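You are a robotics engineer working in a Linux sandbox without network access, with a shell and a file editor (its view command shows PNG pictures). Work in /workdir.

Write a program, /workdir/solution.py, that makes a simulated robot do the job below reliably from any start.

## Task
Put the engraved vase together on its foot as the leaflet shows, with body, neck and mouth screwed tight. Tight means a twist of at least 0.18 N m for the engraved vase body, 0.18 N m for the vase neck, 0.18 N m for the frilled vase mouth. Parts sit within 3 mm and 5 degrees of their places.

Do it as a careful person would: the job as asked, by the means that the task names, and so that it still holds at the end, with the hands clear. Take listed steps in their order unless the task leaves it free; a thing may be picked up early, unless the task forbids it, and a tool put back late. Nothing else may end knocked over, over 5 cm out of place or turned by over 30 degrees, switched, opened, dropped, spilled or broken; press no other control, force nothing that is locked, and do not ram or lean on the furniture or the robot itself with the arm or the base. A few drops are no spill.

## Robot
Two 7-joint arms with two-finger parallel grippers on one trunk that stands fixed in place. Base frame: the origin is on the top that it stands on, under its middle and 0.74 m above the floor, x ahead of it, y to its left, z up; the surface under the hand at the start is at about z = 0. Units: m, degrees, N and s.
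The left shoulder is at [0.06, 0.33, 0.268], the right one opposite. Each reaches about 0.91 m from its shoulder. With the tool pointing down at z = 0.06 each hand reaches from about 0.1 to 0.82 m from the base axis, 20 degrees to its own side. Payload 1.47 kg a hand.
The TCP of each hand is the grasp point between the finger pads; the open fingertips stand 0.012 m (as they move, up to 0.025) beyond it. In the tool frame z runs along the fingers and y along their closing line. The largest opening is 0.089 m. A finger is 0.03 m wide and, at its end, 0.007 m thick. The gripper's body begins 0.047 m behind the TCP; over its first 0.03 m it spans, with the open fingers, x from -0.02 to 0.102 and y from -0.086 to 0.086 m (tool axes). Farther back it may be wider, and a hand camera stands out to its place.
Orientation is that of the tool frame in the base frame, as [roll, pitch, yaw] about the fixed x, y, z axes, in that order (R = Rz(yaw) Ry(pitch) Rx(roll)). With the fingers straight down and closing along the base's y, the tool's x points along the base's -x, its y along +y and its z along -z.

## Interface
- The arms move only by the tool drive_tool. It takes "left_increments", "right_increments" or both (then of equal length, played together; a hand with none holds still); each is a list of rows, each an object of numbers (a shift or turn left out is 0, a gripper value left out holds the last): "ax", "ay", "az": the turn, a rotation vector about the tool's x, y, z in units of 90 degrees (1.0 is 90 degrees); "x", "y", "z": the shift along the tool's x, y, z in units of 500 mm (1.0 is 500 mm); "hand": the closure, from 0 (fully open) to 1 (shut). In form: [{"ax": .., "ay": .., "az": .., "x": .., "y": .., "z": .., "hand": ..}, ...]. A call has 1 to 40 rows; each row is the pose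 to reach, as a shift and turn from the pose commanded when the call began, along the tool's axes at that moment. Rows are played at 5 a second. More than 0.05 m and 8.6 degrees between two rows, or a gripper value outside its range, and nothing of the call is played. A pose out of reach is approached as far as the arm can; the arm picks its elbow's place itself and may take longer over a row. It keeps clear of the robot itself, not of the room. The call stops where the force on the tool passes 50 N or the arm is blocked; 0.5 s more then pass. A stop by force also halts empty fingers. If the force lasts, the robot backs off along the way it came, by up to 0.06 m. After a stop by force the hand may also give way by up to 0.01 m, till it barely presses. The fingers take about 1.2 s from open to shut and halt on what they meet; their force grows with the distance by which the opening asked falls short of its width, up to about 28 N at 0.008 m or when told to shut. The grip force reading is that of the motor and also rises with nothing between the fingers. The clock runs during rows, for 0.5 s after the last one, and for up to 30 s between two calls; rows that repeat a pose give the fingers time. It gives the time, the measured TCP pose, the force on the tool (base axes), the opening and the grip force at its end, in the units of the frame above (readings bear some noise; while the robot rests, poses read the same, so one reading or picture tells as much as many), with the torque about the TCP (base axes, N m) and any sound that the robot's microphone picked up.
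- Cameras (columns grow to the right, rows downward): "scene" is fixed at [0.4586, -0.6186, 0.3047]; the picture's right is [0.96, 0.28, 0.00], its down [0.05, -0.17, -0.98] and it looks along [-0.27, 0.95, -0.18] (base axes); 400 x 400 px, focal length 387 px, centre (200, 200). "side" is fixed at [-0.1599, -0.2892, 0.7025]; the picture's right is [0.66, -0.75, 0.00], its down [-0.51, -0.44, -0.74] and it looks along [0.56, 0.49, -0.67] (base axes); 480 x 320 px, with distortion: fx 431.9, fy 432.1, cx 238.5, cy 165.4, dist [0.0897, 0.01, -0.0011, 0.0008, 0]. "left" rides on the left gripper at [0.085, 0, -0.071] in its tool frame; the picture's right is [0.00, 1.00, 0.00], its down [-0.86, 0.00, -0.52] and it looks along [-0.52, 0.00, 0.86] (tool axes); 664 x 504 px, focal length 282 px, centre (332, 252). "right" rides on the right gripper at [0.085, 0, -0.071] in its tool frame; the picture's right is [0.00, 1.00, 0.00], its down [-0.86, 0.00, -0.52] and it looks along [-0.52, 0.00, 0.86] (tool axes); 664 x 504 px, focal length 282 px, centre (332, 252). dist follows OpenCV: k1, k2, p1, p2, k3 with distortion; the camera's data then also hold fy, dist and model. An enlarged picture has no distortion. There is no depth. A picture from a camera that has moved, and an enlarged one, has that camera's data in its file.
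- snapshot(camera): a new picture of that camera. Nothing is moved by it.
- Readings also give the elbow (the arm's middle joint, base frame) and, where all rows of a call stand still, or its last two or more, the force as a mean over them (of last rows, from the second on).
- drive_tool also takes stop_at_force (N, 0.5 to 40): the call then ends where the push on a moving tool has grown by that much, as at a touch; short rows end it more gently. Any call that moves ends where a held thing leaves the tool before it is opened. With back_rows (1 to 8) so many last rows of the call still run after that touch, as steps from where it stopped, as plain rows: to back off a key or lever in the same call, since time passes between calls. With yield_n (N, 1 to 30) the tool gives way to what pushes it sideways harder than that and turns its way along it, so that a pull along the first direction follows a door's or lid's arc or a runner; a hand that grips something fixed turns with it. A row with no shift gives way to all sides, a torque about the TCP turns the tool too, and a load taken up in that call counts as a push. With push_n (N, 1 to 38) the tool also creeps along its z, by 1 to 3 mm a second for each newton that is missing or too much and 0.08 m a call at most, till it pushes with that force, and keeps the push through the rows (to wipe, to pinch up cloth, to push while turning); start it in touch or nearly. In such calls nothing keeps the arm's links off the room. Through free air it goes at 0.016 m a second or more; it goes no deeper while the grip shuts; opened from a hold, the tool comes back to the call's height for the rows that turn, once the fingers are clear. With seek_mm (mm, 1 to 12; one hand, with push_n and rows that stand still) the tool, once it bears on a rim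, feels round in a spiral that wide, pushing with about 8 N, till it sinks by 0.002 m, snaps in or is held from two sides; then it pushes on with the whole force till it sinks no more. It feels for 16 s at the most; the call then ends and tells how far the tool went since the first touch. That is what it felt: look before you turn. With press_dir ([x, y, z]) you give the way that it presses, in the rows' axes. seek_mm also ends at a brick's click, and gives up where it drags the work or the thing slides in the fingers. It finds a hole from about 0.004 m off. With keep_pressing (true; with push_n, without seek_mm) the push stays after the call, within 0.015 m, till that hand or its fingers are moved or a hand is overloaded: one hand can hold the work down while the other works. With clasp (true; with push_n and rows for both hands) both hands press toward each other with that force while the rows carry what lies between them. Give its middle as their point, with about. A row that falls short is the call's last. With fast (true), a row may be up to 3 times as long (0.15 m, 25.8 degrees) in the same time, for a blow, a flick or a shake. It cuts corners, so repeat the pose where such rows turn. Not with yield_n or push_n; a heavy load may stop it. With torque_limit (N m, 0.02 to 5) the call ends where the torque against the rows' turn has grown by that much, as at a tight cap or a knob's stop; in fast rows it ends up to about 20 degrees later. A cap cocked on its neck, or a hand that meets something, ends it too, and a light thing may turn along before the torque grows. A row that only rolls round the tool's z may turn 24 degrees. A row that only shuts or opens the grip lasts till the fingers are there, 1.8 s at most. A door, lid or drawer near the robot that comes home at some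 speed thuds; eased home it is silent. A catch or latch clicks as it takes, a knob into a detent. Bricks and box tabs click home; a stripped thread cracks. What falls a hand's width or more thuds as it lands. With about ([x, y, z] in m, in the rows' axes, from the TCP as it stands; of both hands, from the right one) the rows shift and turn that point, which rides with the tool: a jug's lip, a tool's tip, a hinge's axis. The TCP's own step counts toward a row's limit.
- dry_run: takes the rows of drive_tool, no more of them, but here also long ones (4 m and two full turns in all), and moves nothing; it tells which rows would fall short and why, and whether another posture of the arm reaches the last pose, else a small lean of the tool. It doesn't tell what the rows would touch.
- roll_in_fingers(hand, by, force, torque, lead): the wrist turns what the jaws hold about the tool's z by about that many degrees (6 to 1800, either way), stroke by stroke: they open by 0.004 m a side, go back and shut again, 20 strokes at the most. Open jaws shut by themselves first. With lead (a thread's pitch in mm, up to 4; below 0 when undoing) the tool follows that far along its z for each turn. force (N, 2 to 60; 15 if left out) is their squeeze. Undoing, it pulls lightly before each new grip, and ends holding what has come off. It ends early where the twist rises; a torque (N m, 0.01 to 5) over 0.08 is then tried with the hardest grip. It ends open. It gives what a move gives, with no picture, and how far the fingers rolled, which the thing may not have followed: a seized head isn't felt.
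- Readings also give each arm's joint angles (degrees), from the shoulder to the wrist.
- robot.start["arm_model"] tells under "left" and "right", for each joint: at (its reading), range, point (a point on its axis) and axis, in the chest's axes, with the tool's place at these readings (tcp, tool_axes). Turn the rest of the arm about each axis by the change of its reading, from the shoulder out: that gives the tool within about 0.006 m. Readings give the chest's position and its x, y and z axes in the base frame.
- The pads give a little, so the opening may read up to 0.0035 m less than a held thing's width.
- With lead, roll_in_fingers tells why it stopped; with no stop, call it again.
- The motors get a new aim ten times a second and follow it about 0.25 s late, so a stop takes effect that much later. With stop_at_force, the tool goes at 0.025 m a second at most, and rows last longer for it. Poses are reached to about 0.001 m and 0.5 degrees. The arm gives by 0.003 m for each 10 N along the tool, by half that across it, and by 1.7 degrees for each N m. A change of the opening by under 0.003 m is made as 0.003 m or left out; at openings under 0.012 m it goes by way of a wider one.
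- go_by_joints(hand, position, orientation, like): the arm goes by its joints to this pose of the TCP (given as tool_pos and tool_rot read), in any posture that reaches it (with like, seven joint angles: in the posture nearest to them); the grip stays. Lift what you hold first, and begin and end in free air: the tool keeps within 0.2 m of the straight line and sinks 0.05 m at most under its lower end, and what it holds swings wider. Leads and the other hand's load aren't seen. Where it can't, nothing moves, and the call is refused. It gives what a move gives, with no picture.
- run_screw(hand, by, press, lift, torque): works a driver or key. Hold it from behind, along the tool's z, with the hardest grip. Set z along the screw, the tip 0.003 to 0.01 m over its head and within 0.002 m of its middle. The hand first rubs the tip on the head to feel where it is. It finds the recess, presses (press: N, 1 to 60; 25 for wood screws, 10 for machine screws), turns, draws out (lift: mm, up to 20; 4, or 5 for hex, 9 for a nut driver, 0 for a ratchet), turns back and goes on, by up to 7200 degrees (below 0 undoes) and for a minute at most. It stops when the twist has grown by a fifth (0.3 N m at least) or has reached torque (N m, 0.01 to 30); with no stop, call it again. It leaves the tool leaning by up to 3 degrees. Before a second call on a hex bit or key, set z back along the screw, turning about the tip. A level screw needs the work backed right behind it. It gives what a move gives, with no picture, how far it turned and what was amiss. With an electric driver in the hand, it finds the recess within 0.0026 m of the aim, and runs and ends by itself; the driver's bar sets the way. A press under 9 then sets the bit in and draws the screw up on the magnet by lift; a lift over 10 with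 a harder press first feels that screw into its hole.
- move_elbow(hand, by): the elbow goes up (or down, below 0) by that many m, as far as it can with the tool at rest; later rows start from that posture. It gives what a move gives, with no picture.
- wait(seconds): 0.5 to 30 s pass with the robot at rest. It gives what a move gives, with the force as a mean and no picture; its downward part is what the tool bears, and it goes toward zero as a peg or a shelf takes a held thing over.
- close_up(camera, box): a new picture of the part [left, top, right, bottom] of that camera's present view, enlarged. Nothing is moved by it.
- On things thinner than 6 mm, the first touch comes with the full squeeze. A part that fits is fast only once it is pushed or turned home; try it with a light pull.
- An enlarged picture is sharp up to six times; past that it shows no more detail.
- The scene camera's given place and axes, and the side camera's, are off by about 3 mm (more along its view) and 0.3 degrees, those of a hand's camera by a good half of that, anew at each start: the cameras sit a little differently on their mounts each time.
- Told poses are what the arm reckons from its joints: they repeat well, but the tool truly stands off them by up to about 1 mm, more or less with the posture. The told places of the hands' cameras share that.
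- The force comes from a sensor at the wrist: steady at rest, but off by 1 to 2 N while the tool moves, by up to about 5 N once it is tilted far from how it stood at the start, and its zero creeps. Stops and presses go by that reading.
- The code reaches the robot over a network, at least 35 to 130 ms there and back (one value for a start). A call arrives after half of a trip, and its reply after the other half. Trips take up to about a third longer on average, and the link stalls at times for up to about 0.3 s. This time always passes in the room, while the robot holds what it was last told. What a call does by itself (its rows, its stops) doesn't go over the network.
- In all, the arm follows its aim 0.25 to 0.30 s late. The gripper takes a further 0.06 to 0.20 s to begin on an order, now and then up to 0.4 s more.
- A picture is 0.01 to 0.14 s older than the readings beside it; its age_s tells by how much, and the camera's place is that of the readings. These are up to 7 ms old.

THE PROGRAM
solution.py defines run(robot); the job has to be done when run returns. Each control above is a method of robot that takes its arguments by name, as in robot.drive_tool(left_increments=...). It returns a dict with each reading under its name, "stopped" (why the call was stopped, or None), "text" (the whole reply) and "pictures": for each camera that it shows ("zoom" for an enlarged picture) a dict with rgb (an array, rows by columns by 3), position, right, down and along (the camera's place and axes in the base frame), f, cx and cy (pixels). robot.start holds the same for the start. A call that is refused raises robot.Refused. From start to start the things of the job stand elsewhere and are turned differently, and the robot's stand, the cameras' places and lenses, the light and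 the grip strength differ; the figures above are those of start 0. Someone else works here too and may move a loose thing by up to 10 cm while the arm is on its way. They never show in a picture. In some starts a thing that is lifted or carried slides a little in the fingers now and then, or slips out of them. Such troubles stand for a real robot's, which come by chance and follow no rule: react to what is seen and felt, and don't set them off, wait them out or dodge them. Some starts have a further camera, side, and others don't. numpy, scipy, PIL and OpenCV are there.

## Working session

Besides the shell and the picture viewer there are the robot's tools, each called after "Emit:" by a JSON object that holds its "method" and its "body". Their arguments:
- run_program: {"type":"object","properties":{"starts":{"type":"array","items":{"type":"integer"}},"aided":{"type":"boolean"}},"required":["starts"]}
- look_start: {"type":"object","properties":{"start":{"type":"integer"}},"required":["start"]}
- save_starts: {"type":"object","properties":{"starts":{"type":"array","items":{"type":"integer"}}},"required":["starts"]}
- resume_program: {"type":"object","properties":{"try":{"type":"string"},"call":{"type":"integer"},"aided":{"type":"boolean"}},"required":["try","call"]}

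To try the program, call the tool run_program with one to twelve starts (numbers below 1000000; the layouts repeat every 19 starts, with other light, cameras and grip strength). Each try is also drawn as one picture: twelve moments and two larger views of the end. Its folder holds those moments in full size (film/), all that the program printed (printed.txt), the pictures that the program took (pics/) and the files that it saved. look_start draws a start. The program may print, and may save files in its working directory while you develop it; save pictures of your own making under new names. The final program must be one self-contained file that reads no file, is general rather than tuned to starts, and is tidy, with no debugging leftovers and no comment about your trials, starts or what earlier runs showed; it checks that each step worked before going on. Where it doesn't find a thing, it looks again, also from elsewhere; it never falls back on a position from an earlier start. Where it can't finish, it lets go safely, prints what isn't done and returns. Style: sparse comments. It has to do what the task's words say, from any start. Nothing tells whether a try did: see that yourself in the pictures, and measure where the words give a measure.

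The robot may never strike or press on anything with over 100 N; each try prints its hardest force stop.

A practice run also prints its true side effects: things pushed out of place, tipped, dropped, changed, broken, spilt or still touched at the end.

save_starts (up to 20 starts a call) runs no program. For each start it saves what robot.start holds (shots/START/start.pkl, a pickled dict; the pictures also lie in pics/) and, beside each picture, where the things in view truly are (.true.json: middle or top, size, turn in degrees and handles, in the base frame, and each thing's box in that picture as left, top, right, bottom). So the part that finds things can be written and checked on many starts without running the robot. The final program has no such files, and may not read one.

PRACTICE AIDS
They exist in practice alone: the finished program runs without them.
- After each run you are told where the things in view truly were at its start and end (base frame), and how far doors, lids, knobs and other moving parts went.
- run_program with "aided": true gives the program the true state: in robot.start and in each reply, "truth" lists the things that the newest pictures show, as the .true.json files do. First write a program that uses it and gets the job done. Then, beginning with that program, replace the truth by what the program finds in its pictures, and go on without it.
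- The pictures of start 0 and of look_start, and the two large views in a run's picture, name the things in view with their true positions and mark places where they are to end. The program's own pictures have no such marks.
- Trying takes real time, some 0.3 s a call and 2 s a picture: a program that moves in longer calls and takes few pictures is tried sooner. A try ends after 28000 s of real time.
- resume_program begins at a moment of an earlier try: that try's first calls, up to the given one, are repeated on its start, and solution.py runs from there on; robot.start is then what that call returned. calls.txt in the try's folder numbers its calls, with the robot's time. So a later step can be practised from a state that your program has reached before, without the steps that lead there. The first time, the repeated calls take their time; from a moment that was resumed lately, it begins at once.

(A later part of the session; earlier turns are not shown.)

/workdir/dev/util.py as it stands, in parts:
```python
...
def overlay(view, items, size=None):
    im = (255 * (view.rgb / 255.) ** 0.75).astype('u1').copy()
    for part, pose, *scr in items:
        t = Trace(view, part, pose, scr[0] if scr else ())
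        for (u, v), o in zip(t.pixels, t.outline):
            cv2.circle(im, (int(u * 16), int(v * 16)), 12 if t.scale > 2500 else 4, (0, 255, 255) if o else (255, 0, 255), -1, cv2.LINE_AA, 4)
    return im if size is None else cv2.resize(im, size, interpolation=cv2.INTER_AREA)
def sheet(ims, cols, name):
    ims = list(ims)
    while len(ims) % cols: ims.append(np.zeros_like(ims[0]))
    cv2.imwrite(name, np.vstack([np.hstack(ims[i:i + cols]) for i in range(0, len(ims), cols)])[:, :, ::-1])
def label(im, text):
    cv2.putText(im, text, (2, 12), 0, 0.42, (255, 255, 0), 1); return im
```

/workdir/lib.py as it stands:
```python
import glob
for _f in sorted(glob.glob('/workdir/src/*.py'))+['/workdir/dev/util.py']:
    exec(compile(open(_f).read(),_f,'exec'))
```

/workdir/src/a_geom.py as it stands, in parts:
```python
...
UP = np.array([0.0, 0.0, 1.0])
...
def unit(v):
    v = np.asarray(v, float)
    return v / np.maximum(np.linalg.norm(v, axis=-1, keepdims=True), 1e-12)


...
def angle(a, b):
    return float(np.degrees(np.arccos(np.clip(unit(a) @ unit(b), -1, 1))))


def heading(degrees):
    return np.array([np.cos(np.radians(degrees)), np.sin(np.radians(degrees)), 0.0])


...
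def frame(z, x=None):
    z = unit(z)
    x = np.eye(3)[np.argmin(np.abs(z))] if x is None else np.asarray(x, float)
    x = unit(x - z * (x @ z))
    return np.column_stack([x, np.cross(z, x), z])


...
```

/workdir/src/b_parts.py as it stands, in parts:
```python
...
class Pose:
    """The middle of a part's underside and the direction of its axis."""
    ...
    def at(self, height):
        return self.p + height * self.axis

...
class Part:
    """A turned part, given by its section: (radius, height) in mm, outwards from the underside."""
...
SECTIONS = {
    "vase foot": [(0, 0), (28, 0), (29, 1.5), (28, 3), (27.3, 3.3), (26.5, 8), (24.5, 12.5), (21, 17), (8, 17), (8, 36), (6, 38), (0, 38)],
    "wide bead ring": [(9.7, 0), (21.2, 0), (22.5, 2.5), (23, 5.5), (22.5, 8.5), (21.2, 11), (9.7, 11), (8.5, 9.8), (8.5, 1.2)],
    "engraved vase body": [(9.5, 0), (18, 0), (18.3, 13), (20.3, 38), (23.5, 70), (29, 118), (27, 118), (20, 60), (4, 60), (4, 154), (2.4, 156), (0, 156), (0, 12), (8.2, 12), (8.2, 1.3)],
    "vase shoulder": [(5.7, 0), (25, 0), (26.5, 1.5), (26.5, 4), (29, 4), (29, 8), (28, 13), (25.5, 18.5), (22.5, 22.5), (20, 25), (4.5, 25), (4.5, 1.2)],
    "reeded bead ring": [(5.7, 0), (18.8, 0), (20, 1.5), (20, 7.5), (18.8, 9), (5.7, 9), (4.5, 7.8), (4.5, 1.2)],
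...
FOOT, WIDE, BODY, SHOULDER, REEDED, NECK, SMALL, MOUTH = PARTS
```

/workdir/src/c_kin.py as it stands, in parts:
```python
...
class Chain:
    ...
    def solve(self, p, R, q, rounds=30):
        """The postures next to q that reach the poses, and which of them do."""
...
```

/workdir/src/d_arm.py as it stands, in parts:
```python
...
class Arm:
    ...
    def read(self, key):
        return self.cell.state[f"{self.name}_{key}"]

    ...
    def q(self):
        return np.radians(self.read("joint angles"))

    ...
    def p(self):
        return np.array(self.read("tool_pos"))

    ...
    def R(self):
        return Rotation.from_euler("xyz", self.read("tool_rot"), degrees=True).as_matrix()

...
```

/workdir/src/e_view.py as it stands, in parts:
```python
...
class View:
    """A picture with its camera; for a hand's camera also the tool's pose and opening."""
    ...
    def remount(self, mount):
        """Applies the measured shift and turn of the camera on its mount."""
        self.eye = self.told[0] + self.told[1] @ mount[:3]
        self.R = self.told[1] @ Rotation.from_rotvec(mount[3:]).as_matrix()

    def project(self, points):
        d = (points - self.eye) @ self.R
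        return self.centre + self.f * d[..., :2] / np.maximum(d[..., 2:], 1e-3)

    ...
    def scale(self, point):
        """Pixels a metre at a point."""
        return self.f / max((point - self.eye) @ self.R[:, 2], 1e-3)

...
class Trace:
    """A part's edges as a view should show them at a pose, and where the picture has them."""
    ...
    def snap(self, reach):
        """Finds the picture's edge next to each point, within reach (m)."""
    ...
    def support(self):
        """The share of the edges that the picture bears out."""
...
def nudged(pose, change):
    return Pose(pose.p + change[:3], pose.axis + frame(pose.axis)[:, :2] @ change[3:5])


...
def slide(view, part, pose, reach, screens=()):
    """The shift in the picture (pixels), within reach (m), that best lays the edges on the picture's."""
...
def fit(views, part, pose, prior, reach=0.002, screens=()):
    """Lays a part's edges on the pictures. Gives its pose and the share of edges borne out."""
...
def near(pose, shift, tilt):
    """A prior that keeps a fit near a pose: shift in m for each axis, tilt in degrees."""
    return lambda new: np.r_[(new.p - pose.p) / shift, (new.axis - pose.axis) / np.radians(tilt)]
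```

Emit:
{"method": "run_program", "body": {"starts": [1,12], "aided": true}}

```text
start 1: the program ran to its end; ended at 311 s after 244 calls; force stops 0; side effects: none; picture: runs/006_start1/film.png
truly, at the start (base frame, m): vase foot middle [0.387, 0.12, 0.019], turned 14.0 degrees; wide bead ring middle [0.37, -0.066, 0.006], turned -151.0 degrees; vase shoulder middle [0.478, -0.108, 0.013], turned -35.0 degrees; reeded bead ring middle [0.378, 0.271, 0.005], turned -56.0 degrees; small bead ring middle [0.346, -0.161, 0.006], turned 25.0 degrees; engraved vase body middle [0.233, 0.097, 0.025], turned 88.0 degrees; vase neck middle [0.201, -0.187, 0.013], turned 106.0 degrees; frilled vase mouth middle [0.475, 0.205, 0.02], turned -3.0 degrees; leaflet middle [0.668, 0.04, 0.133], turned -94.0 degrees
truly, at the end (base frame, m): vase foot middle [0.387, 0.12, 0.019], turned 14.0 degrees; wide bead ring middle [0.37, -0.066, 0.006], turned -151.0 degrees; vase shoulder middle [0.478, -0.108, 0.013], turned -35.0 degrees; reeded bead ring middle [0.378, 0.271, 0.005], turned -56.0 degrees; small bead ring middle [0.346, -0.161, 0.006], turned 25.0 degrees; engraved vase body middle [0.233, 0.097, 0.025], turned 88.0 degrees; vase neck middle [0.201, -0.187, 0.013], turned 106.0 degrees; frilled vase mouth middle [0.475, 0.205, 0.02], turned -3.0 degrees; leaflet middle [0.668, 0.04, 0.133], turned -94.0 degrees
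none vase neck 60

start 12: the program ran to its end; ended at 286 s after 240 calls; force stops 0; side effects: none; picture: runs/006_start12/film.png
truly, at the start (base frame, m): vase foot middle [0.2, 0.045, 0.019], turned 77.0 degrees; wide bead ring middle [0.298, 0.096, 0.006], turned 100.0 degrees; vase shoulder middle [0.322, -0.176, 0.013], turned 93.0 degrees; reeded bead ring middle [0.371, 0.196, 0.005], turned 60.0 degrees; small bead ring middle [0.337, 0.005, 0.006], turned 101.0 degrees; engraved vase body middle [0.393, 0.384, 0.025], turned 29.0 degrees; vase neck middle [0.246, -0.059, 0.013], turned 59.0 degrees; frilled vase mouth middle [0.436, 0.096, 0.02], turned -20.0 degrees; leaflet middle [0.619, -0.063, 0.133], turned -88.0 degrees
truly, at the end (base frame, m): vase foot middle [0.2, 0.045, 0.019], turned 77.0 degrees; wide bead ring middle [0.298, 0.096, 0.006], turned 100.0 degrees; vase shoulder middle [0.322, -0.176, 0.013], turned 93.0 degrees; reeded bead ring middle [0.371, 0.196, 0.005], turned 60.0 degrees; small bead ring middle [0.337, 0.005, 0.006], turned 101.0 degrees; engraved vase body middle [0.393, 0.384, 0.025], turned 29.0 degrees; vase neck middle [0.246, -0.059, 0.013], turned 59.0 degrees; frilled vase mouth middle [0.436, 0.096, 0.02], turned -20.0 degrees; leaflet middle [0.619, -0.063, 0.133], turned -88.0 degrees
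none wide bead ring 10
```

```bash
cd /workdir; python3 - <<'E'
from lib import *
V=pickle.load(open('runs/006_start1/views.pkl','rb'))
def rect(k,x0,x1,y0,y1,s):
    z=V[k][0]; origin=V[k][4]*[1,1,0]; ex=np.cross(heading(k[2]),UP); ey=UP
    X,Y=np.meshgrid(np.arange(x0,x1,1/s),np.arange(y1,y0,-1/s))
    P=origin+X[...,None]*ex/1000+Y[...,None]*ey/1000
    v=View(z); px=v.project(P).astype('f4')
    im=cv2.remap(z['rgb'],px[...,0],px[...,1],cv2.INTER_CUBIC)
    im=(255*(im/255.)**0.55).astype('u1')
    for x in range(int(np.ceil(x0/5))*5,x1,5):
        for y in range(int(np.ceil(y0/5))*5,y1,5):
            cv2.circle(im,(int((x-x0)*s),int((y1-y)*s)),1,(0,255,255) if x%10 or y%10 else (255,0,0),-1)
    return im
sheet([rect([k for k in V if k[0]==p.name and k[1]==10][0],-35,35,-8,y1,10)[-520:] for p,y1 in ((FOOT,44),(SHOULDER,44),(MOUTH,44),(REEDED,44))],2,'v/a.png')
E
```

```text
(no output)
```

View /workdir/v/a.png

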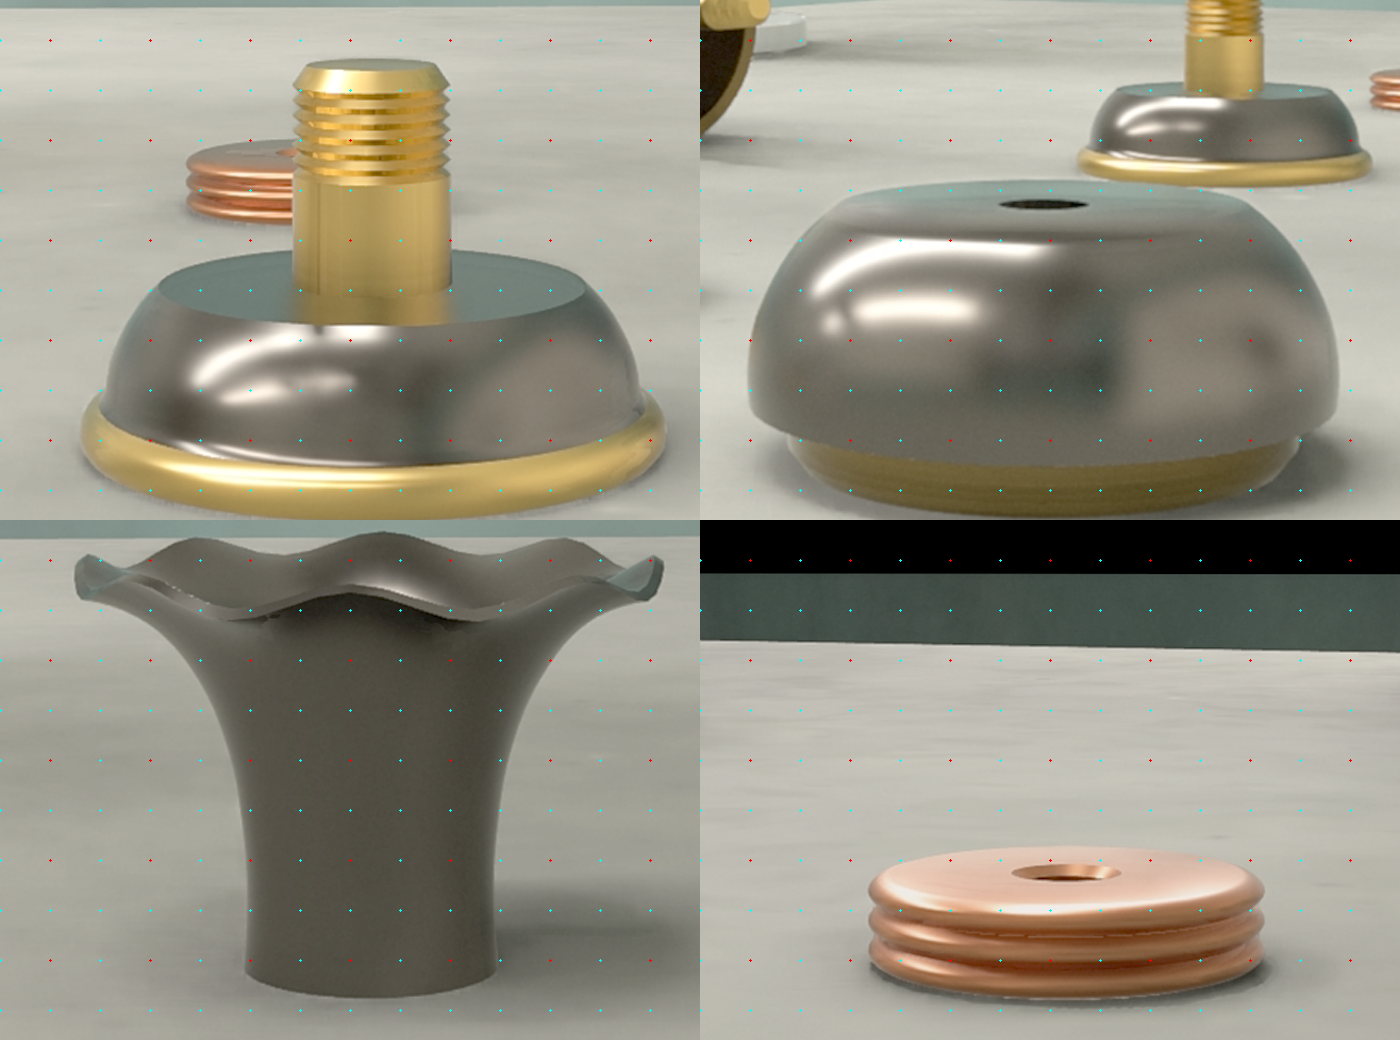

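```bash
cd /workdir; cat > shape.py <<'E'
from lib import *
import scipy.sparse as sp, scipy.sparse.linalg as spl, sys
S=dict(SECTIONS)
if len(sys.argv)<2:
  S["vase foot"]=[(0,0),(27.6,0),(28.7,0.8),(29.1,2.2),(28.7,3.6),(27.6,4.4),(26.7,4.5),(26.1,8),(24.3,12.3),(21.3,16),(8,16),(7.8,35.6),(6.2,38),(0,38)]
  S["vase shoulder"]=[(5.7,0),(23.5,0),(25.7,2.5),(25.7,4.5),(29,4.5),(29.2,9),(28.2,14),(26,19),(23.4,22.6),(21,25),(4.5,25),(4.5,1.2)]
  S["reeded bead ring"]=[(5.6,0),(18.5,0),(19.6,0.6),(19.9,1.5),(19.9,7.5),(19.6,8.4),(18.5,9),(5.6,9),(4.4,7.8),(4.4,1.2)]
  S["frilled vase mouth"]=[(5.4,0),(12.5,0),(12.3,10),(13.3,20),(15.5,27),(19,32),(23.5,36),(29,38.8),(28.6,40),(22.8,37.2),(18,33),(14.3,27.7),(12.6,23),(0,23),(0,10),(4.2,10),(4.2,1.2)]
S={k:np.array(v,float) for k,v in S.items()}; S0={k:v.copy() for k,v in S.items()}
views=[]; poses={}; mounts={}
for run in ('006_start1','006_start12'):
    for k,(z,h,p,R,pp,a,*_) in pickle.load(open(f'runs/{run}/views.pkl','rb')).items():
        pose=Pose(pp,a)
        if abs(a[2])>0.9: pose.p[2]=0
        poses[run,k[0]]=pose; mounts[run,h]=np.zeros(6)
        views.append(dict(v=View(z,(p,R)),name=k[0],pk=(run,k[0]),mk=(run,h),off=np.zeros(3),k=k))
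P0={k:Pose(v.p,v.axis) for k,v in poses.items()}
parts={k:Part(k,v) for k,v in S.items()}
def setv(w):
    w['v'].remount(mounts[w['mk']]); w['v'].eye=w['v'].eye+w['off']
for w in views:
    part=parts[w['name']]; pose=poses[w['pk']]; v=w['v']
    s=slide(v,part,pose,0.006); w['off']=-v.R[:,:2]@s/v.scale(pose.at(part.height/2))
idx={}; n=0
for k in S: idx['s',k]=n; n+=2*len(S[k])
for k in poses: idx['p',k]=n; n+=5
for k in mounts: idx['m',k]=n; n+=6
for i in range(len(views)): idx['o',i]=n; n+=3
for it,reach in enumerate([1.5,1.5,1.2,1,1,.8,.6,.5,.5,.4,.4,.4]):
    H=np.zeros((n,n)); g=np.zeros(n); sup={}
    for i,w in enumerate(views):
        setv(w); part=parts[w['name']]; pose=poses[w['pk']]; v=w['v']
        t=Trace(v,part,pose)
        if len(t.points)<10: continue
        sup.setdefault(w['name'],[]).append(t.support()); t.snap(reach/1000*(2 if part.name==MOUTH.name else 1))
        X=t.points; G=np.stack([((v.project(X+d)-t.pixels)*t.normals).sum(1)/1e-5 for d in np.eye(3)*1e-5],1)/t.noise
        r=-t.offsets/t.noise
        d=X-pose.p; z=d@pose.axis; rad=d-z[:,None]*pose.axis; rr=np.linalg.norm(rad,axis=1); rad=unit(rad)
        sec=part.section; nxt=np.roll(sec,-1,0); q=np.c_[rr,z]
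        tt=np.clip(((q[:,None]-sec)*(nxt-sec)).sum(2)/((nxt-sec)**2).sum(1),0,1)
        j=np.linalg.norm(q[:,None]-sec-tt[...,None]*(nxt-sec),axis=2).argmin(1); tt=tt[np.arange(len(j)),j]
        J=np.zeros((len(X),n)); o=idx['s',w['name']]; ar=np.arange(len(X))
        for jj,ww in ((j,1-tt),((j+1)%len(sec),tt)):
            J[ar,o+2*jj]+=ww*(G*rad).sum(1); J[ar,o+2*jj+1]+=ww*(G@pose.axis)
        o=idx['p',w['pk']]; J[:,o:o+3]=G; F=frame(pose.axis)
        for c in range(2): J[:,o+3+c]=(G*np.cross(np.cross(pose.axis,F[:,c]),d)).sum(1)
        o=idx['m',w['mk']]; J[:,o:o+3]=-G@v.R
        for c in range(3): J[:,o+3+c]=-(G*np.cross(v.R[:,c],X-v.eye)).sum(1)
        o=idx['o',i]; J[:,o:o+3]=-G
        W=t.weights/(1+(r/max(1.5,2*np.median(abs(r))))**2)**2/8
        H+=J.T@(J*W[:,None]); g+=J.T@(W*r)
    def prior(o,val,s):
        H[o,o]+=1/s**2; g[o]+=val/s**2
    for k in S:
        for j in range(len(S[k])):
            for c in range(2):
                prior(idx['s',k]+2*j+c,(S[k][j,c]-S0[k][j,c])/1000,1e-6 if S0[k][j,c]==0 else 0.0004)
                jn=(j+1)%len(S[k])
                if S0[k][j,c]==S0[k][jn,c]:
                    a,b=idx['s',k]+2*j+c,idx['s',k]+2*jn+c; e=(S[k][j,c]-S[k][jn,c])/1000; s=1e-5**2
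                    H[a,a]+=1/s;H[b,b]+=1/s;H[a,b]-=1/s;H[b,a]-=1/s; g[a]+=e/s; g[b]-=e/s
    for k,pose in poses.items():
        o=idx['p',k]; up=abs(pose.axis[2])>0.9
        for c in range(3): prior(o+c,pose.p[c]-P0[k].p[c],0.0005 if (c==2 and up) else 0.002)
        for c in range(2): prior(o+3+c,(pose.axis-P0[k].axis)@frame(pose.axis)[:,c],0.001 if up else 0.03)
    for k,m in mounts.items():
        for c in range(6): prior(idx['m',k]+c,m[c],0.002 if c<3 else 0.004)
    for i,w in enumerate(views):
        for c in range(3): prior(idx['o',i]+c,w['off'][c],0.00025)
    x=-np.linalg.solve(H,g)
    for k in S: S[k]=S[k]+1000*x[idx['s',k]:idx['s',k]+2*len(S[k])].reshape(-1,2); S[k][S0[k]==0]=0
    parts={k:Part(k,v) for k,v in S.items()}
    for k in poses: poses[k]=nudged(poses[k],x[idx['p',k]:][:5])
    for k in mounts: mounts[k]=mounts[k]+x[idx['m',k]:][:6]
    for i,w in enumerate(views): w['off']=w['off']+x[idx['o',i]:][:3]
    print(it,{k[:9]:round(np.mean(v),2).item() for k,v in sup.items()},np.std([w['off'] for w in views],0)*1000)
for k in S: print(f'    "{k}": [{", ".join("(%g, %g)"%tuple(np.round(v,2)) for v in S[k])}],')
for k in mounts: print(k,mounts[k][:3]*1000,np.degrees(mounts[k][3:]))
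for k in poses: print(k,((poses[k].p-P0[k].p)*1000).round(1),poses[k].p[2].round(4),round(angle(poses[k].axis,UP),2))
ims=[]
for w in views:
    setv(w)
    if w['pk'][0]=='006_start12' and w['name'] in (FOOT.name,SHOULDER.name,MOUTH.name,NECK.name) and w['k'][1] in(90,60,30):
        ims.append(label(overlay(w['v'],[(parts[w['name']],poses[w['pk']])],(415,315)),str(w['k'])))
sheet(ims[0::6]+ims[2::6]+ims[4::6],4,'v/a.png')
E
time python3 shape.py
```

```text
0 {'vase foot': 0.39, 'wide bead': 0.44, 'engraved ': 0.21, 'vase shou': 0.26, 'reeded be': 0.47, 'vase neck': 0.4, 'small bea': 0.4, 'frilled v': 0.3} [0.3678 0.4362 0.6478]
1 {'vase foot': 0.53, 'wide bead': 0.66, 'engraved ': 0.3, 'vase shou': 0.47, 'reeded be': 0.68, 'vase neck': 0.64, 'small bea': 0.77, 'frilled v': 0.37} [0.3424 0.367  0.5968]
2 {'vase foot': 0.54, 'wide bead': 0.74, 'engraved ': 0.32, 'vase shou': 0.55, 'reeded be': 0.72, 'vase neck': 0.73, 'small bea': 0.81, 'frilled v': 0.39} [0.3148 0.3242 0.5478]
3 {'vase foot': 0.57, 'wide bead': 0.8, 'engraved ': 0.33, 'vase shou': 0.58, 'reeded be': 0.73, 'vase neck': 0.75, 'small bea': 0.83, 'frilled v': 0.42} [0.296  0.2975 0.5028]
4 {'vase foot': 0.53, 'wide bead': 0.81, 'engraved ': 0.33, 'vase shou': 0.59, 'reeded be': 0.75, 'vase neck': 0.77, 'small bea': 0.84, 'frilled v': 0.44} [0.2943 0.281  0.4709]
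5 {'vase foot': 0.49, 'wide bead': 0.81, 'engraved ': 0.34, 'vase shou': 0.59, 'reeded be': 0.75, 'vase neck': 0.77, 'small bea': 0.84, 'frilled v': 0.46} [0.2679 0.2509 0.4378]
6 {'vase foot': 0.5, 'wide bead': 0.81, 'engraved ': 0.34, 'vase shou': 0.6, 'reeded be': 0.76, 'vase neck': 0.78, 'small bea': 0.85, 'frilled v': 0.47} [0.252  0.2258 0.4234]
7 {'vase foot': 0.52, 'wide bead': 0.81, 'engraved ': 0.35, 'vase shou': 0.6, 'reeded be': 0.76, 'vase neck': 0.78, 'small bea': 0.85, 'frilled v': 0.47} [0.2404 0.2122 0.4144]
8 {'vase foot': 0.55, 'wide bead': 0.81, 'engraved ': 0.35, 'vase shou': 0.62, 'reeded be': 0.77, 'vase neck': 0.78, 'small bea': 0.85, 'frilled v': 0.47} [0.2353 0.1996 0.4078]
9 {'vase foot': 0.57, 'wide bead': 0.81, 'engraved ': 0.36, 'vase shou': 0.63, 'reeded be': 0.77, 'vase neck': 0.78, 'small bea': 0.85, 'frilled v': 0.47} [0.2277 0.1901 0.4012]
10 {'vase foot': 0.59, 'wide bead': 0.81, 'engraved ': 0.36, 'vase shou': 0.63, 'reeded be': 0.77, 'vase neck': 0.78, 'small bea': 0.85, 'frilled v': 0.47} [0.2227 0.1859 0.3945]
11 {'vase foot': 0.57, 'wide bead': 0.81, 'engraved ': 0.37, 'vase shou': 0.64, 'reeded be': 0.77, 'vase neck': 0.78, 'small bea': 0.85, 'frilled v': 0.47} [0.2216 0.1861 0.3946]
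    "vase foot": [(0, 0), (27.08, 0), (27.65, 0.94), (27.66, 2.59), (28.33, 5.37), (27.41, 4.83), (27.43, 4.75), (26.51, 8.2), (24.8, 12.19), (21.5, 16.38), (8.03, 16.39), (8.03, 36.08), (6.57, 38.37), (0, 38.37)],
    "wide bead ring": [(9.65, 0), (21.01, 0), (22.62, 2.37), (23.06, 5.32), (22.49, 8.64), (20.88, 11.05), (9.58, 11.05), (8.57, 9.95), (8.57, 0.9)],
    "engraved vase body": [(9.34, 0), (18.01, 0), (18.14, 12.83), (20.62, 37.96), (23.48, 70.04), (28.67, 116.81), (26.76, 116.82), (19.34, 60), (3.98, 60), (3.98, 154.19), (2.5, 155.91), (0, 155.91), (0, 11.99), (8.37, 11.99), (8.37, 1.27)],
    "vase shoulder": [(5.7, 0), (23.8, 0), (25.53, 2.45), (25.53, 5.32), (29.03, 5.32), (29.3, 9.11), (28.65, 13.68), (26.31, 18.75), (23.61, 22.28), (20.97, 24.81), (4.56, 24.82), (4.56, 1.37)],
    "reeded bead ring": [(5.6, 0), (18.18, 0), (19.52, 1.04), (19.97, 1.81), (19.97, 7.94), (19.93, 8.31), (18.16, 9.54), (5.56, 9.54), (4.55, 8.47), (4.55, 1.5)],
    "vase neck": [(5.38, 0), (17.55, 0), (15.89, 4.21), (14.39, 9.18), (13.22, 16.18), (12.84, 27.16), (4, 27.16), (4, 45.99), (2.09, 48.22), (0, 48.22), (0, 10), (4.34, 10), (4.34, 1.05)],
    "small bead ring": [(5.7, 0), (14.55, 0), (16.17, 2.53), (16.59, 5.49), (16.06, 8.39), (14.37, 11.01), (5.58, 11.01), (4.56, 9.96), (4.56, 0.91)],
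    "frilled vase mouth": [(5.4, 0), (12.57, 0), (12.16, 9.71), (13.54, 19.89), (15.78, 26.7), (18.85, 31.82), (23.48, 36.18), (29.26, 39.81), (29.31, 40.38), (22.83, 37.55), (18, 33), (14.68, 27.66), (12.29, 19.14), (0, 19.14), (0, 10), (4.2, 10), (4.2, 1.2)],
('006_start1', 'left') [ 0.3316 -0.4377 -2.4392] [-0.0963  0.3424 -0.0738]
('006_start1', 'right') [1.011  1.8223 1.1876] [-0.124  -0.0372 -0.0889]
('006_start12', 'right') [ 1.0768 -1.1524  3.6136] [ 0.1425 -0.0565  0.1552]
('006_start12', 'left') [-0.9344  0.0951 -1.3197] [ 0.0808  0.0568 -0.0375]
('006_start1', 'vase foot') [ 0.5 -0.6  0.1] 0.0001 0.09
('006_start1', 'wide bead ring') [-1.2  0.   0.9] 0.0009 0.06
('006_start1', 'engraved vase body') [-0.4  0.6  0.4] 0.0186 86.3
('006_start1', 'vase shoulder') [-1.9 -0.2  0.4] 0.0004 0.01
('006_start1', 'reeded bead ring') [-0.1 -0.3 -0.3] -0.0003 0.03
('006_start1', 'vase neck') [-0.7 -0.4  0.7] 0.0179 99.8
('006_start1', 'small bead ring') [-1.8  0.7  0.9] 0.0009 0.02
('006_start1', 'frilled vase mouth') [ 0.2 -1.4 -0.1] -0.0001 0.1
('006_start12', 'vase foot') [-0.6 -0.4 -0.4] -0.0004 0.03
('006_start12', 'wide bead ring') [0.9 0.7 0.5] 0.0005 0.05
('006_start12', 'engraved vase body') [ 0.4  0.3 -0.7] 0.0175 84.55
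('006_start12', 'vase shoulder') [-0.7 -1.  -0.4] -0.0004 0.1
('006_start12', 'reeded bead ring') [ 0.8 -0.1  0.1] 0.0001 0.04
('006_start12', 'vase neck') [-1.4 -0.5  0.2] 0.0174 99.68
('006_start12', 'small bead ring') [-1.2 -0.6  0.3] 0.0003 0.02
('006_start12', 'frilled vase mouth') [ 0.9  0.7 -0.2] -0.0002 0.05
real	0m27.703s
user	0m49.098s
sys	0m1.251s
```

View /workdir/v/a.png

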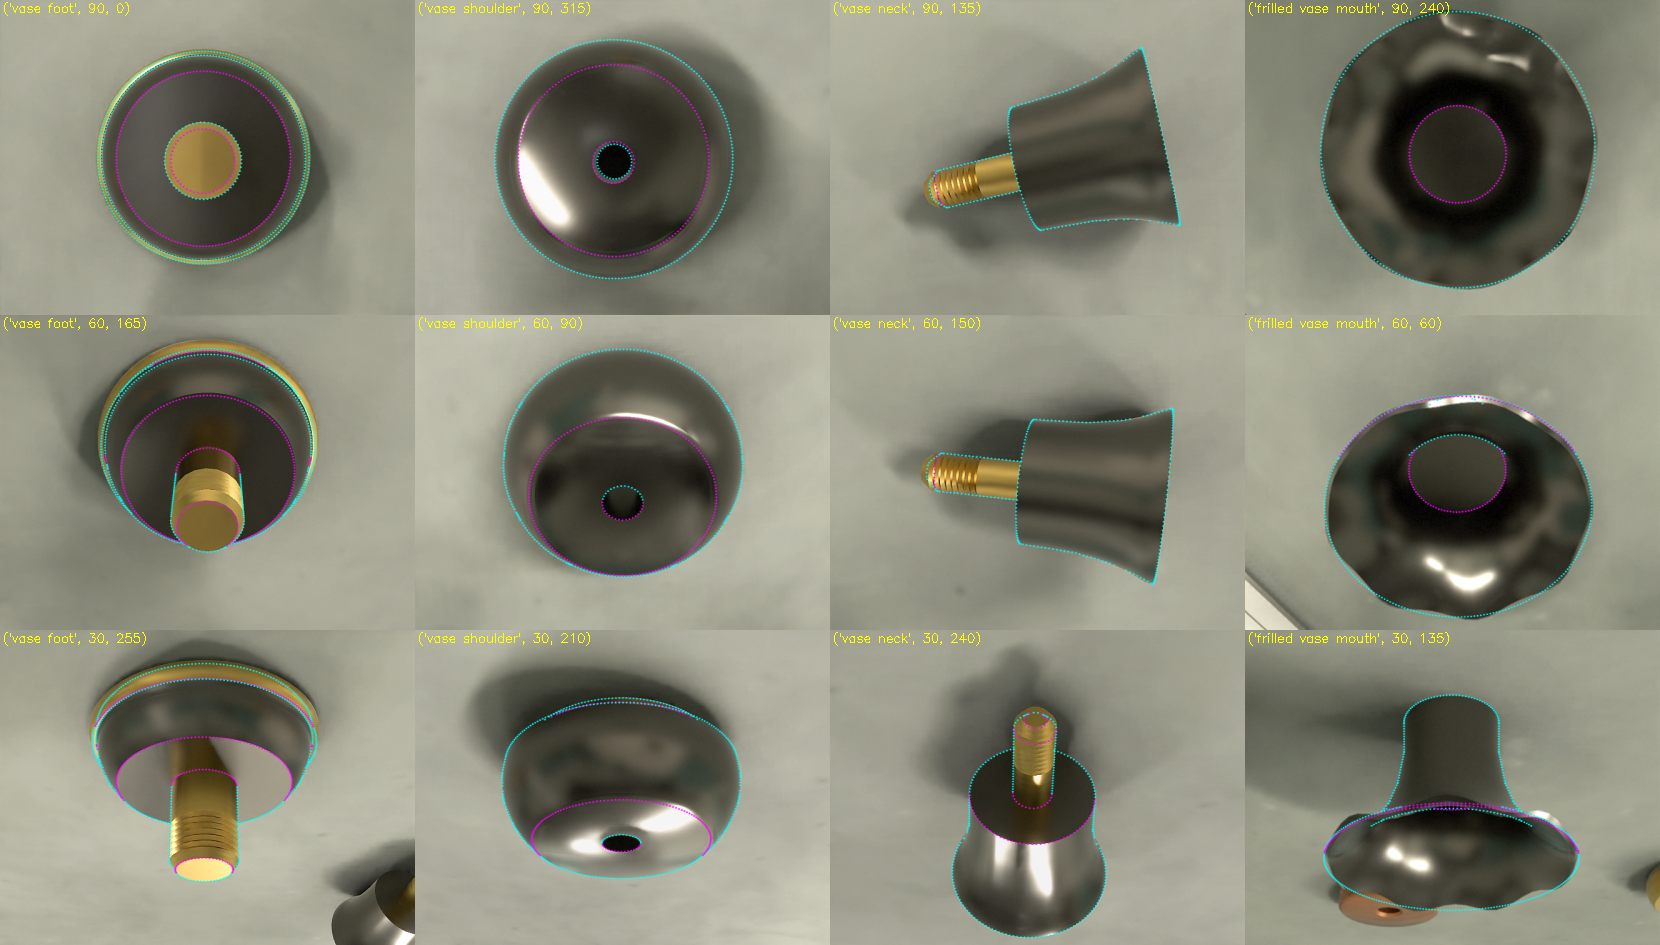

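```bash
cd /workdir; python3 - <<'E'
s=open('shape.py').read()
a=s.index('  S["vase foot"]'); b=s.index('S={k:np')
s=s[:a]+'''  S={
    "vase foot": [(0,0),(27.5,0),(28.6,0.8),(29.1,2.2),(28.6,3.6),(26.9,4.3),(26.4,8.2),(24.7,12.2),(21.5,16.3),(8,16.3),(8,36),(6.5,38.3),(0,38.3)],
    "wide bead ring": [(9.6, 0), (20.9, 0), (22.5, 2.4), (23.05, 5.5), (22.5, 8.6), (20.9, 11), (9.6, 11), (8.57, 10), (8.57, 1)],
    "engraved vase body": [(9.4, 0), (18, 0), (18.2, 13), (20.4, 38), (23.5, 70), (28.9, 117.5), (26.9, 117.5), (20, 60), (4, 60), (4, 154), (2.3, 156), (0, 156), (0, 12), (8.35, 12), (8.35, 1.1)],
    "vase shoulder": [(5.7, 0), (23.8, 0), (25.55, 2.45), (25.55, 5.2), (29.05, 5.2), (29.3, 9.1), (28.6, 13.7), (26.3, 18.75), (23.6, 22.3), (21, 24.8), (4.56, 24.8), (4.56, 1.2)],
    "reeded bead ring": [(5.6, 0), (18.1, 0), (19.5, 0.7), (19.97, 1.7), (19.97, 7.7), (19.5, 8.7), (18.1, 9.4), (5.6, 9.4), (4.55, 8.4), (4.55, 1)],
    "vase neck": [(5.38, 0), (17.55, 0), (15.89, 4.21), (14.39, 9.18), (13.22, 16.18), (12.84, 27.2), (4, 27.2), (4, 47), (2.3, 49.3), (0, 49.3), (0, 10), (4.34, 10), (4.34, 1.05)],
    "small bead ring": [(5.6, 0), (14.4, 0), (16.1, 2.55), (16.6, 5.5), (16.1, 8.45), (14.4, 11), (5.6, 11), (4.56, 10), (4.56, 1)],
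    "frilled vase mouth": [(5.4, 0), (12.57, 0), (12.2, 9.7), (13.5, 19.9), (15.8, 26.7), (18.85, 31.8), (23.5, 36.2), (29.3, 39.2), (29, 40.3), (22.8, 37.4), (18, 33), (14.7, 27.7), (12.3, 19.1), (0, 19.1), (0, 10), (4.3, 10), (4.3, 1.1)]}
'''+s[b:]
s=s.replace("for w in views:\n    part=parts","""M0={('006_start1','left'):[0.33,-0.44,-2.44,-0.096,0.342,-0.074],('006_start1','right'):[1.01,1.82,1.19,-0.124,-0.037,-0.089],('006_start12','right'):[1.08,-1.15,3.61,0.14,-0.057,0.155],('006_start12','left'):[-0.93,0.1,-1.32,0.08,0.057,-0.04]}
for k,m in M0.items(): mounts[k]=np.r_[np.array(m[:3])/1000,np.radians(m[3:])]
for w in views: setv(w)
for k in poses:
    if k[1]==BODY.name:
        vs=[w['v'] for w in views if w['pk']==k]
        for reach in (0.005,0.003): poses[k],sc=fit(vs,parts[k[1]],poses[k],near(poses[k],0.005,3),reach); print(k,sc)
for w in views:
    part=parts""")
s=s.replace("s=slide(v,part,pose,0.006)","s=slide(v,part,pose,0.003)")
s=s.replace("[1.5,1.5,1.2,1,1,.8,.6,.5,.5,.4,.4,.4]","[.7,.6,.6,.5,.5,.4,.4,.4]")
s=s.replace("else 0.0004)","else 0.00004 if (k==FOOT.name and j<6) else 0.0002)")
s=s.replace("(FOOT.name,SHOULDER.name,MOUTH.name,NECK.name)","(FOOT.name,BODY.name,NECK.name)").replace("ims[4::6],4,","ims[4::6],3,")
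open('shape.py','w').write(s)
E
python3 shape.py | cut -c1-330 | grep -v "^('006.*', '[vwersf].* .*\]"
```

```text
('006_start1', 'engraved vase body') 0.05527902542117882
('006_start1', 'engraved vase body') 0.058970221267702655
('006_start12', 'engraved vase body') 0.447438885575268
('006_start12', 'engraved vase body') 0.4581976716064419
0 {'vase foot': 0.44, 'wide bead': 0.54, 'engraved ': 0.26, 'vase shou': 0.41, 'reeded be': 0.54, 'vase neck': 0.43, 'small bea': 0.54, 'frilled v': 0.37} [0.3072 0.3067 0.4078]
1 {'vase foot': 0.61, 'wide bead': 0.78, 'engraved ': 0.33, 'vase shou': 0.57, 'reeded be': 0.68, 'vase neck': 0.74, 'small bea': 0.83, 'frilled v': 0.44} [0.2753 0.2756 0.3938]
2 {'vase foot': 0.68, 'wide bead': 0.8, 'engraved ': 0.34, 'vase shou': 0.61, 'reeded be': 0.71, 'vase neck': 0.81, 'small bea': 0.85, 'frilled v': 0.46} [0.2449 0.2552 0.3846]
3 {'vase foot': 0.71, 'wide bead': 0.81, 'engraved ': 0.35, 'vase shou': 0.62, 'reeded be': 0.73, 'vase neck': 0.82, 'small bea': 0.85, 'frilled v': 0.46} [0.2266 0.2401 0.3816]
4 {'vase foot': 0.75, 'wide bead': 0.81, 'engraved ': 0.35, 'vase shou': 0.63, 'reeded be': 0.73, 'vase neck': 0.83, 'small bea': 0.85, 'frilled v': 0.47} [0.2209 0.2325 0.3814]
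5 {'vase foot': 0.76, 'wide bead': 0.81, 'engraved ': 0.35, 'vase shou': 0.64, 'reeded be': 0.74, 'vase neck': 0.83, 'small bea': 0.85, 'frilled v': 0.47} [0.2196 0.2271 0.3811]
6 {'vase foot': 0.77, 'wide bead': 0.81, 'engraved ': 0.36, 'vase shou': 0.64, 'reeded be': 0.74, 'vase neck': 0.83, 'small bea': 0.85, 'frilled v': 0.47} [0.2199 0.2238 0.381 ]
7 {'vase foot': 0.78, 'wide bead': 0.81, 'engraved ': 0.37, 'vase shou': 0.64, 'reeded be': 0.75, 'vase neck': 0.84, 'small bea': 0.85, 'frilled v': 0.48} [0.2203 0.2197 0.3815]
    "vase foot": [(0, 0), (27.54, 0), (28.74, 0.63), (29.09, 2.18), (28.73, 3.71), (27.17, 4.52), (26.35, 8.1), (24.56, 12.2), (21.35, 16.16), (7.94, 16.16), (7.94, 35.96), (6.52, 38.04), (0, 38.04)],
    "wide bead ring": [(9.63, 0), (20.92, 0), (22.55, 2.36), (22.99, 5.44), (22.43, 8.63), (20.83, 11.03), (9.55, 11.03), (8.55, 9.94), (8.54, 0.92)],
    "engraved vase body": [(9.3, 0), (17.87, 0), (18.09, 12.97), (20.54, 37.99), (23.39, 70.02), (28.58, 116.68), (26.63, 116.68), (19.95, 59.97), (3.93, 59.97), (3.93, 154.07), (2.48, 156.07), (0, 156.07), (0, 12), (8.35, 12), (8.35, 1.24)],
    "vase shoulder": [(5.7, 0), (23.56, 0), (25.64, 2.91), (25.64, 5.61), (28.91, 5.61), (29.11, 9.15), (28.5, 13.65), (26.25, 18.61), (23.58, 22.15), (20.91, 24.77), (4.53, 24.78), (4.53, 1.24)],
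    "reeded bead ring": [(5.6, 0), (18.09, 0), (19.38, 0.94), (19.92, 1.74), (19.92, 7.93), (19.66, 8.61), (18.07, 9.49), (5.54, 9.49), (4.53, 8.41), (4.54, 1.38)],
    "vase neck": [(5.35, 0), (17.46, 0), (15.92, 4.23), (14.29, 9.14), (13.14, 16.21), (12.76, 27.02), (3.97, 27.02), (3.97, 46.95), (2.54, 49.03), (0, 49.04), (0, 10), (4.32, 10), (4.32, 1.05)],
    "small bead ring": [(5.6, 0), (14.42, 0), (16.09, 2.6), (16.5, 5.49), (15.98, 8.4), (14.29, 10.99), (5.55, 10.99), (4.54, 9.95), (4.54, 0.97)],
    "frilled vase mouth": [(5.4, 0), (12.55, 0), (12.12, 9.63), (13.52, 19.89), (15.79, 26.67), (18.85, 31.75), (23.56, 36.12), (29.18, 39.5), (29.21, 40.23), (22.81, 37.41), (18.2, 32.86), (14.73, 27.69), (12.27, 18.91), (0, 18.91), (0, 10), (4.3, 10), (4.3, 1.1)],
('006_start1', 'left') [ 0.2171 -0.2193 -1.7736] [-0.0455  0.3764 -0.083 ]
('006_start12', 'left') [-0.887  -0.1185 -0.8441] [ 0.0364  0.0458 -0.0823]
```

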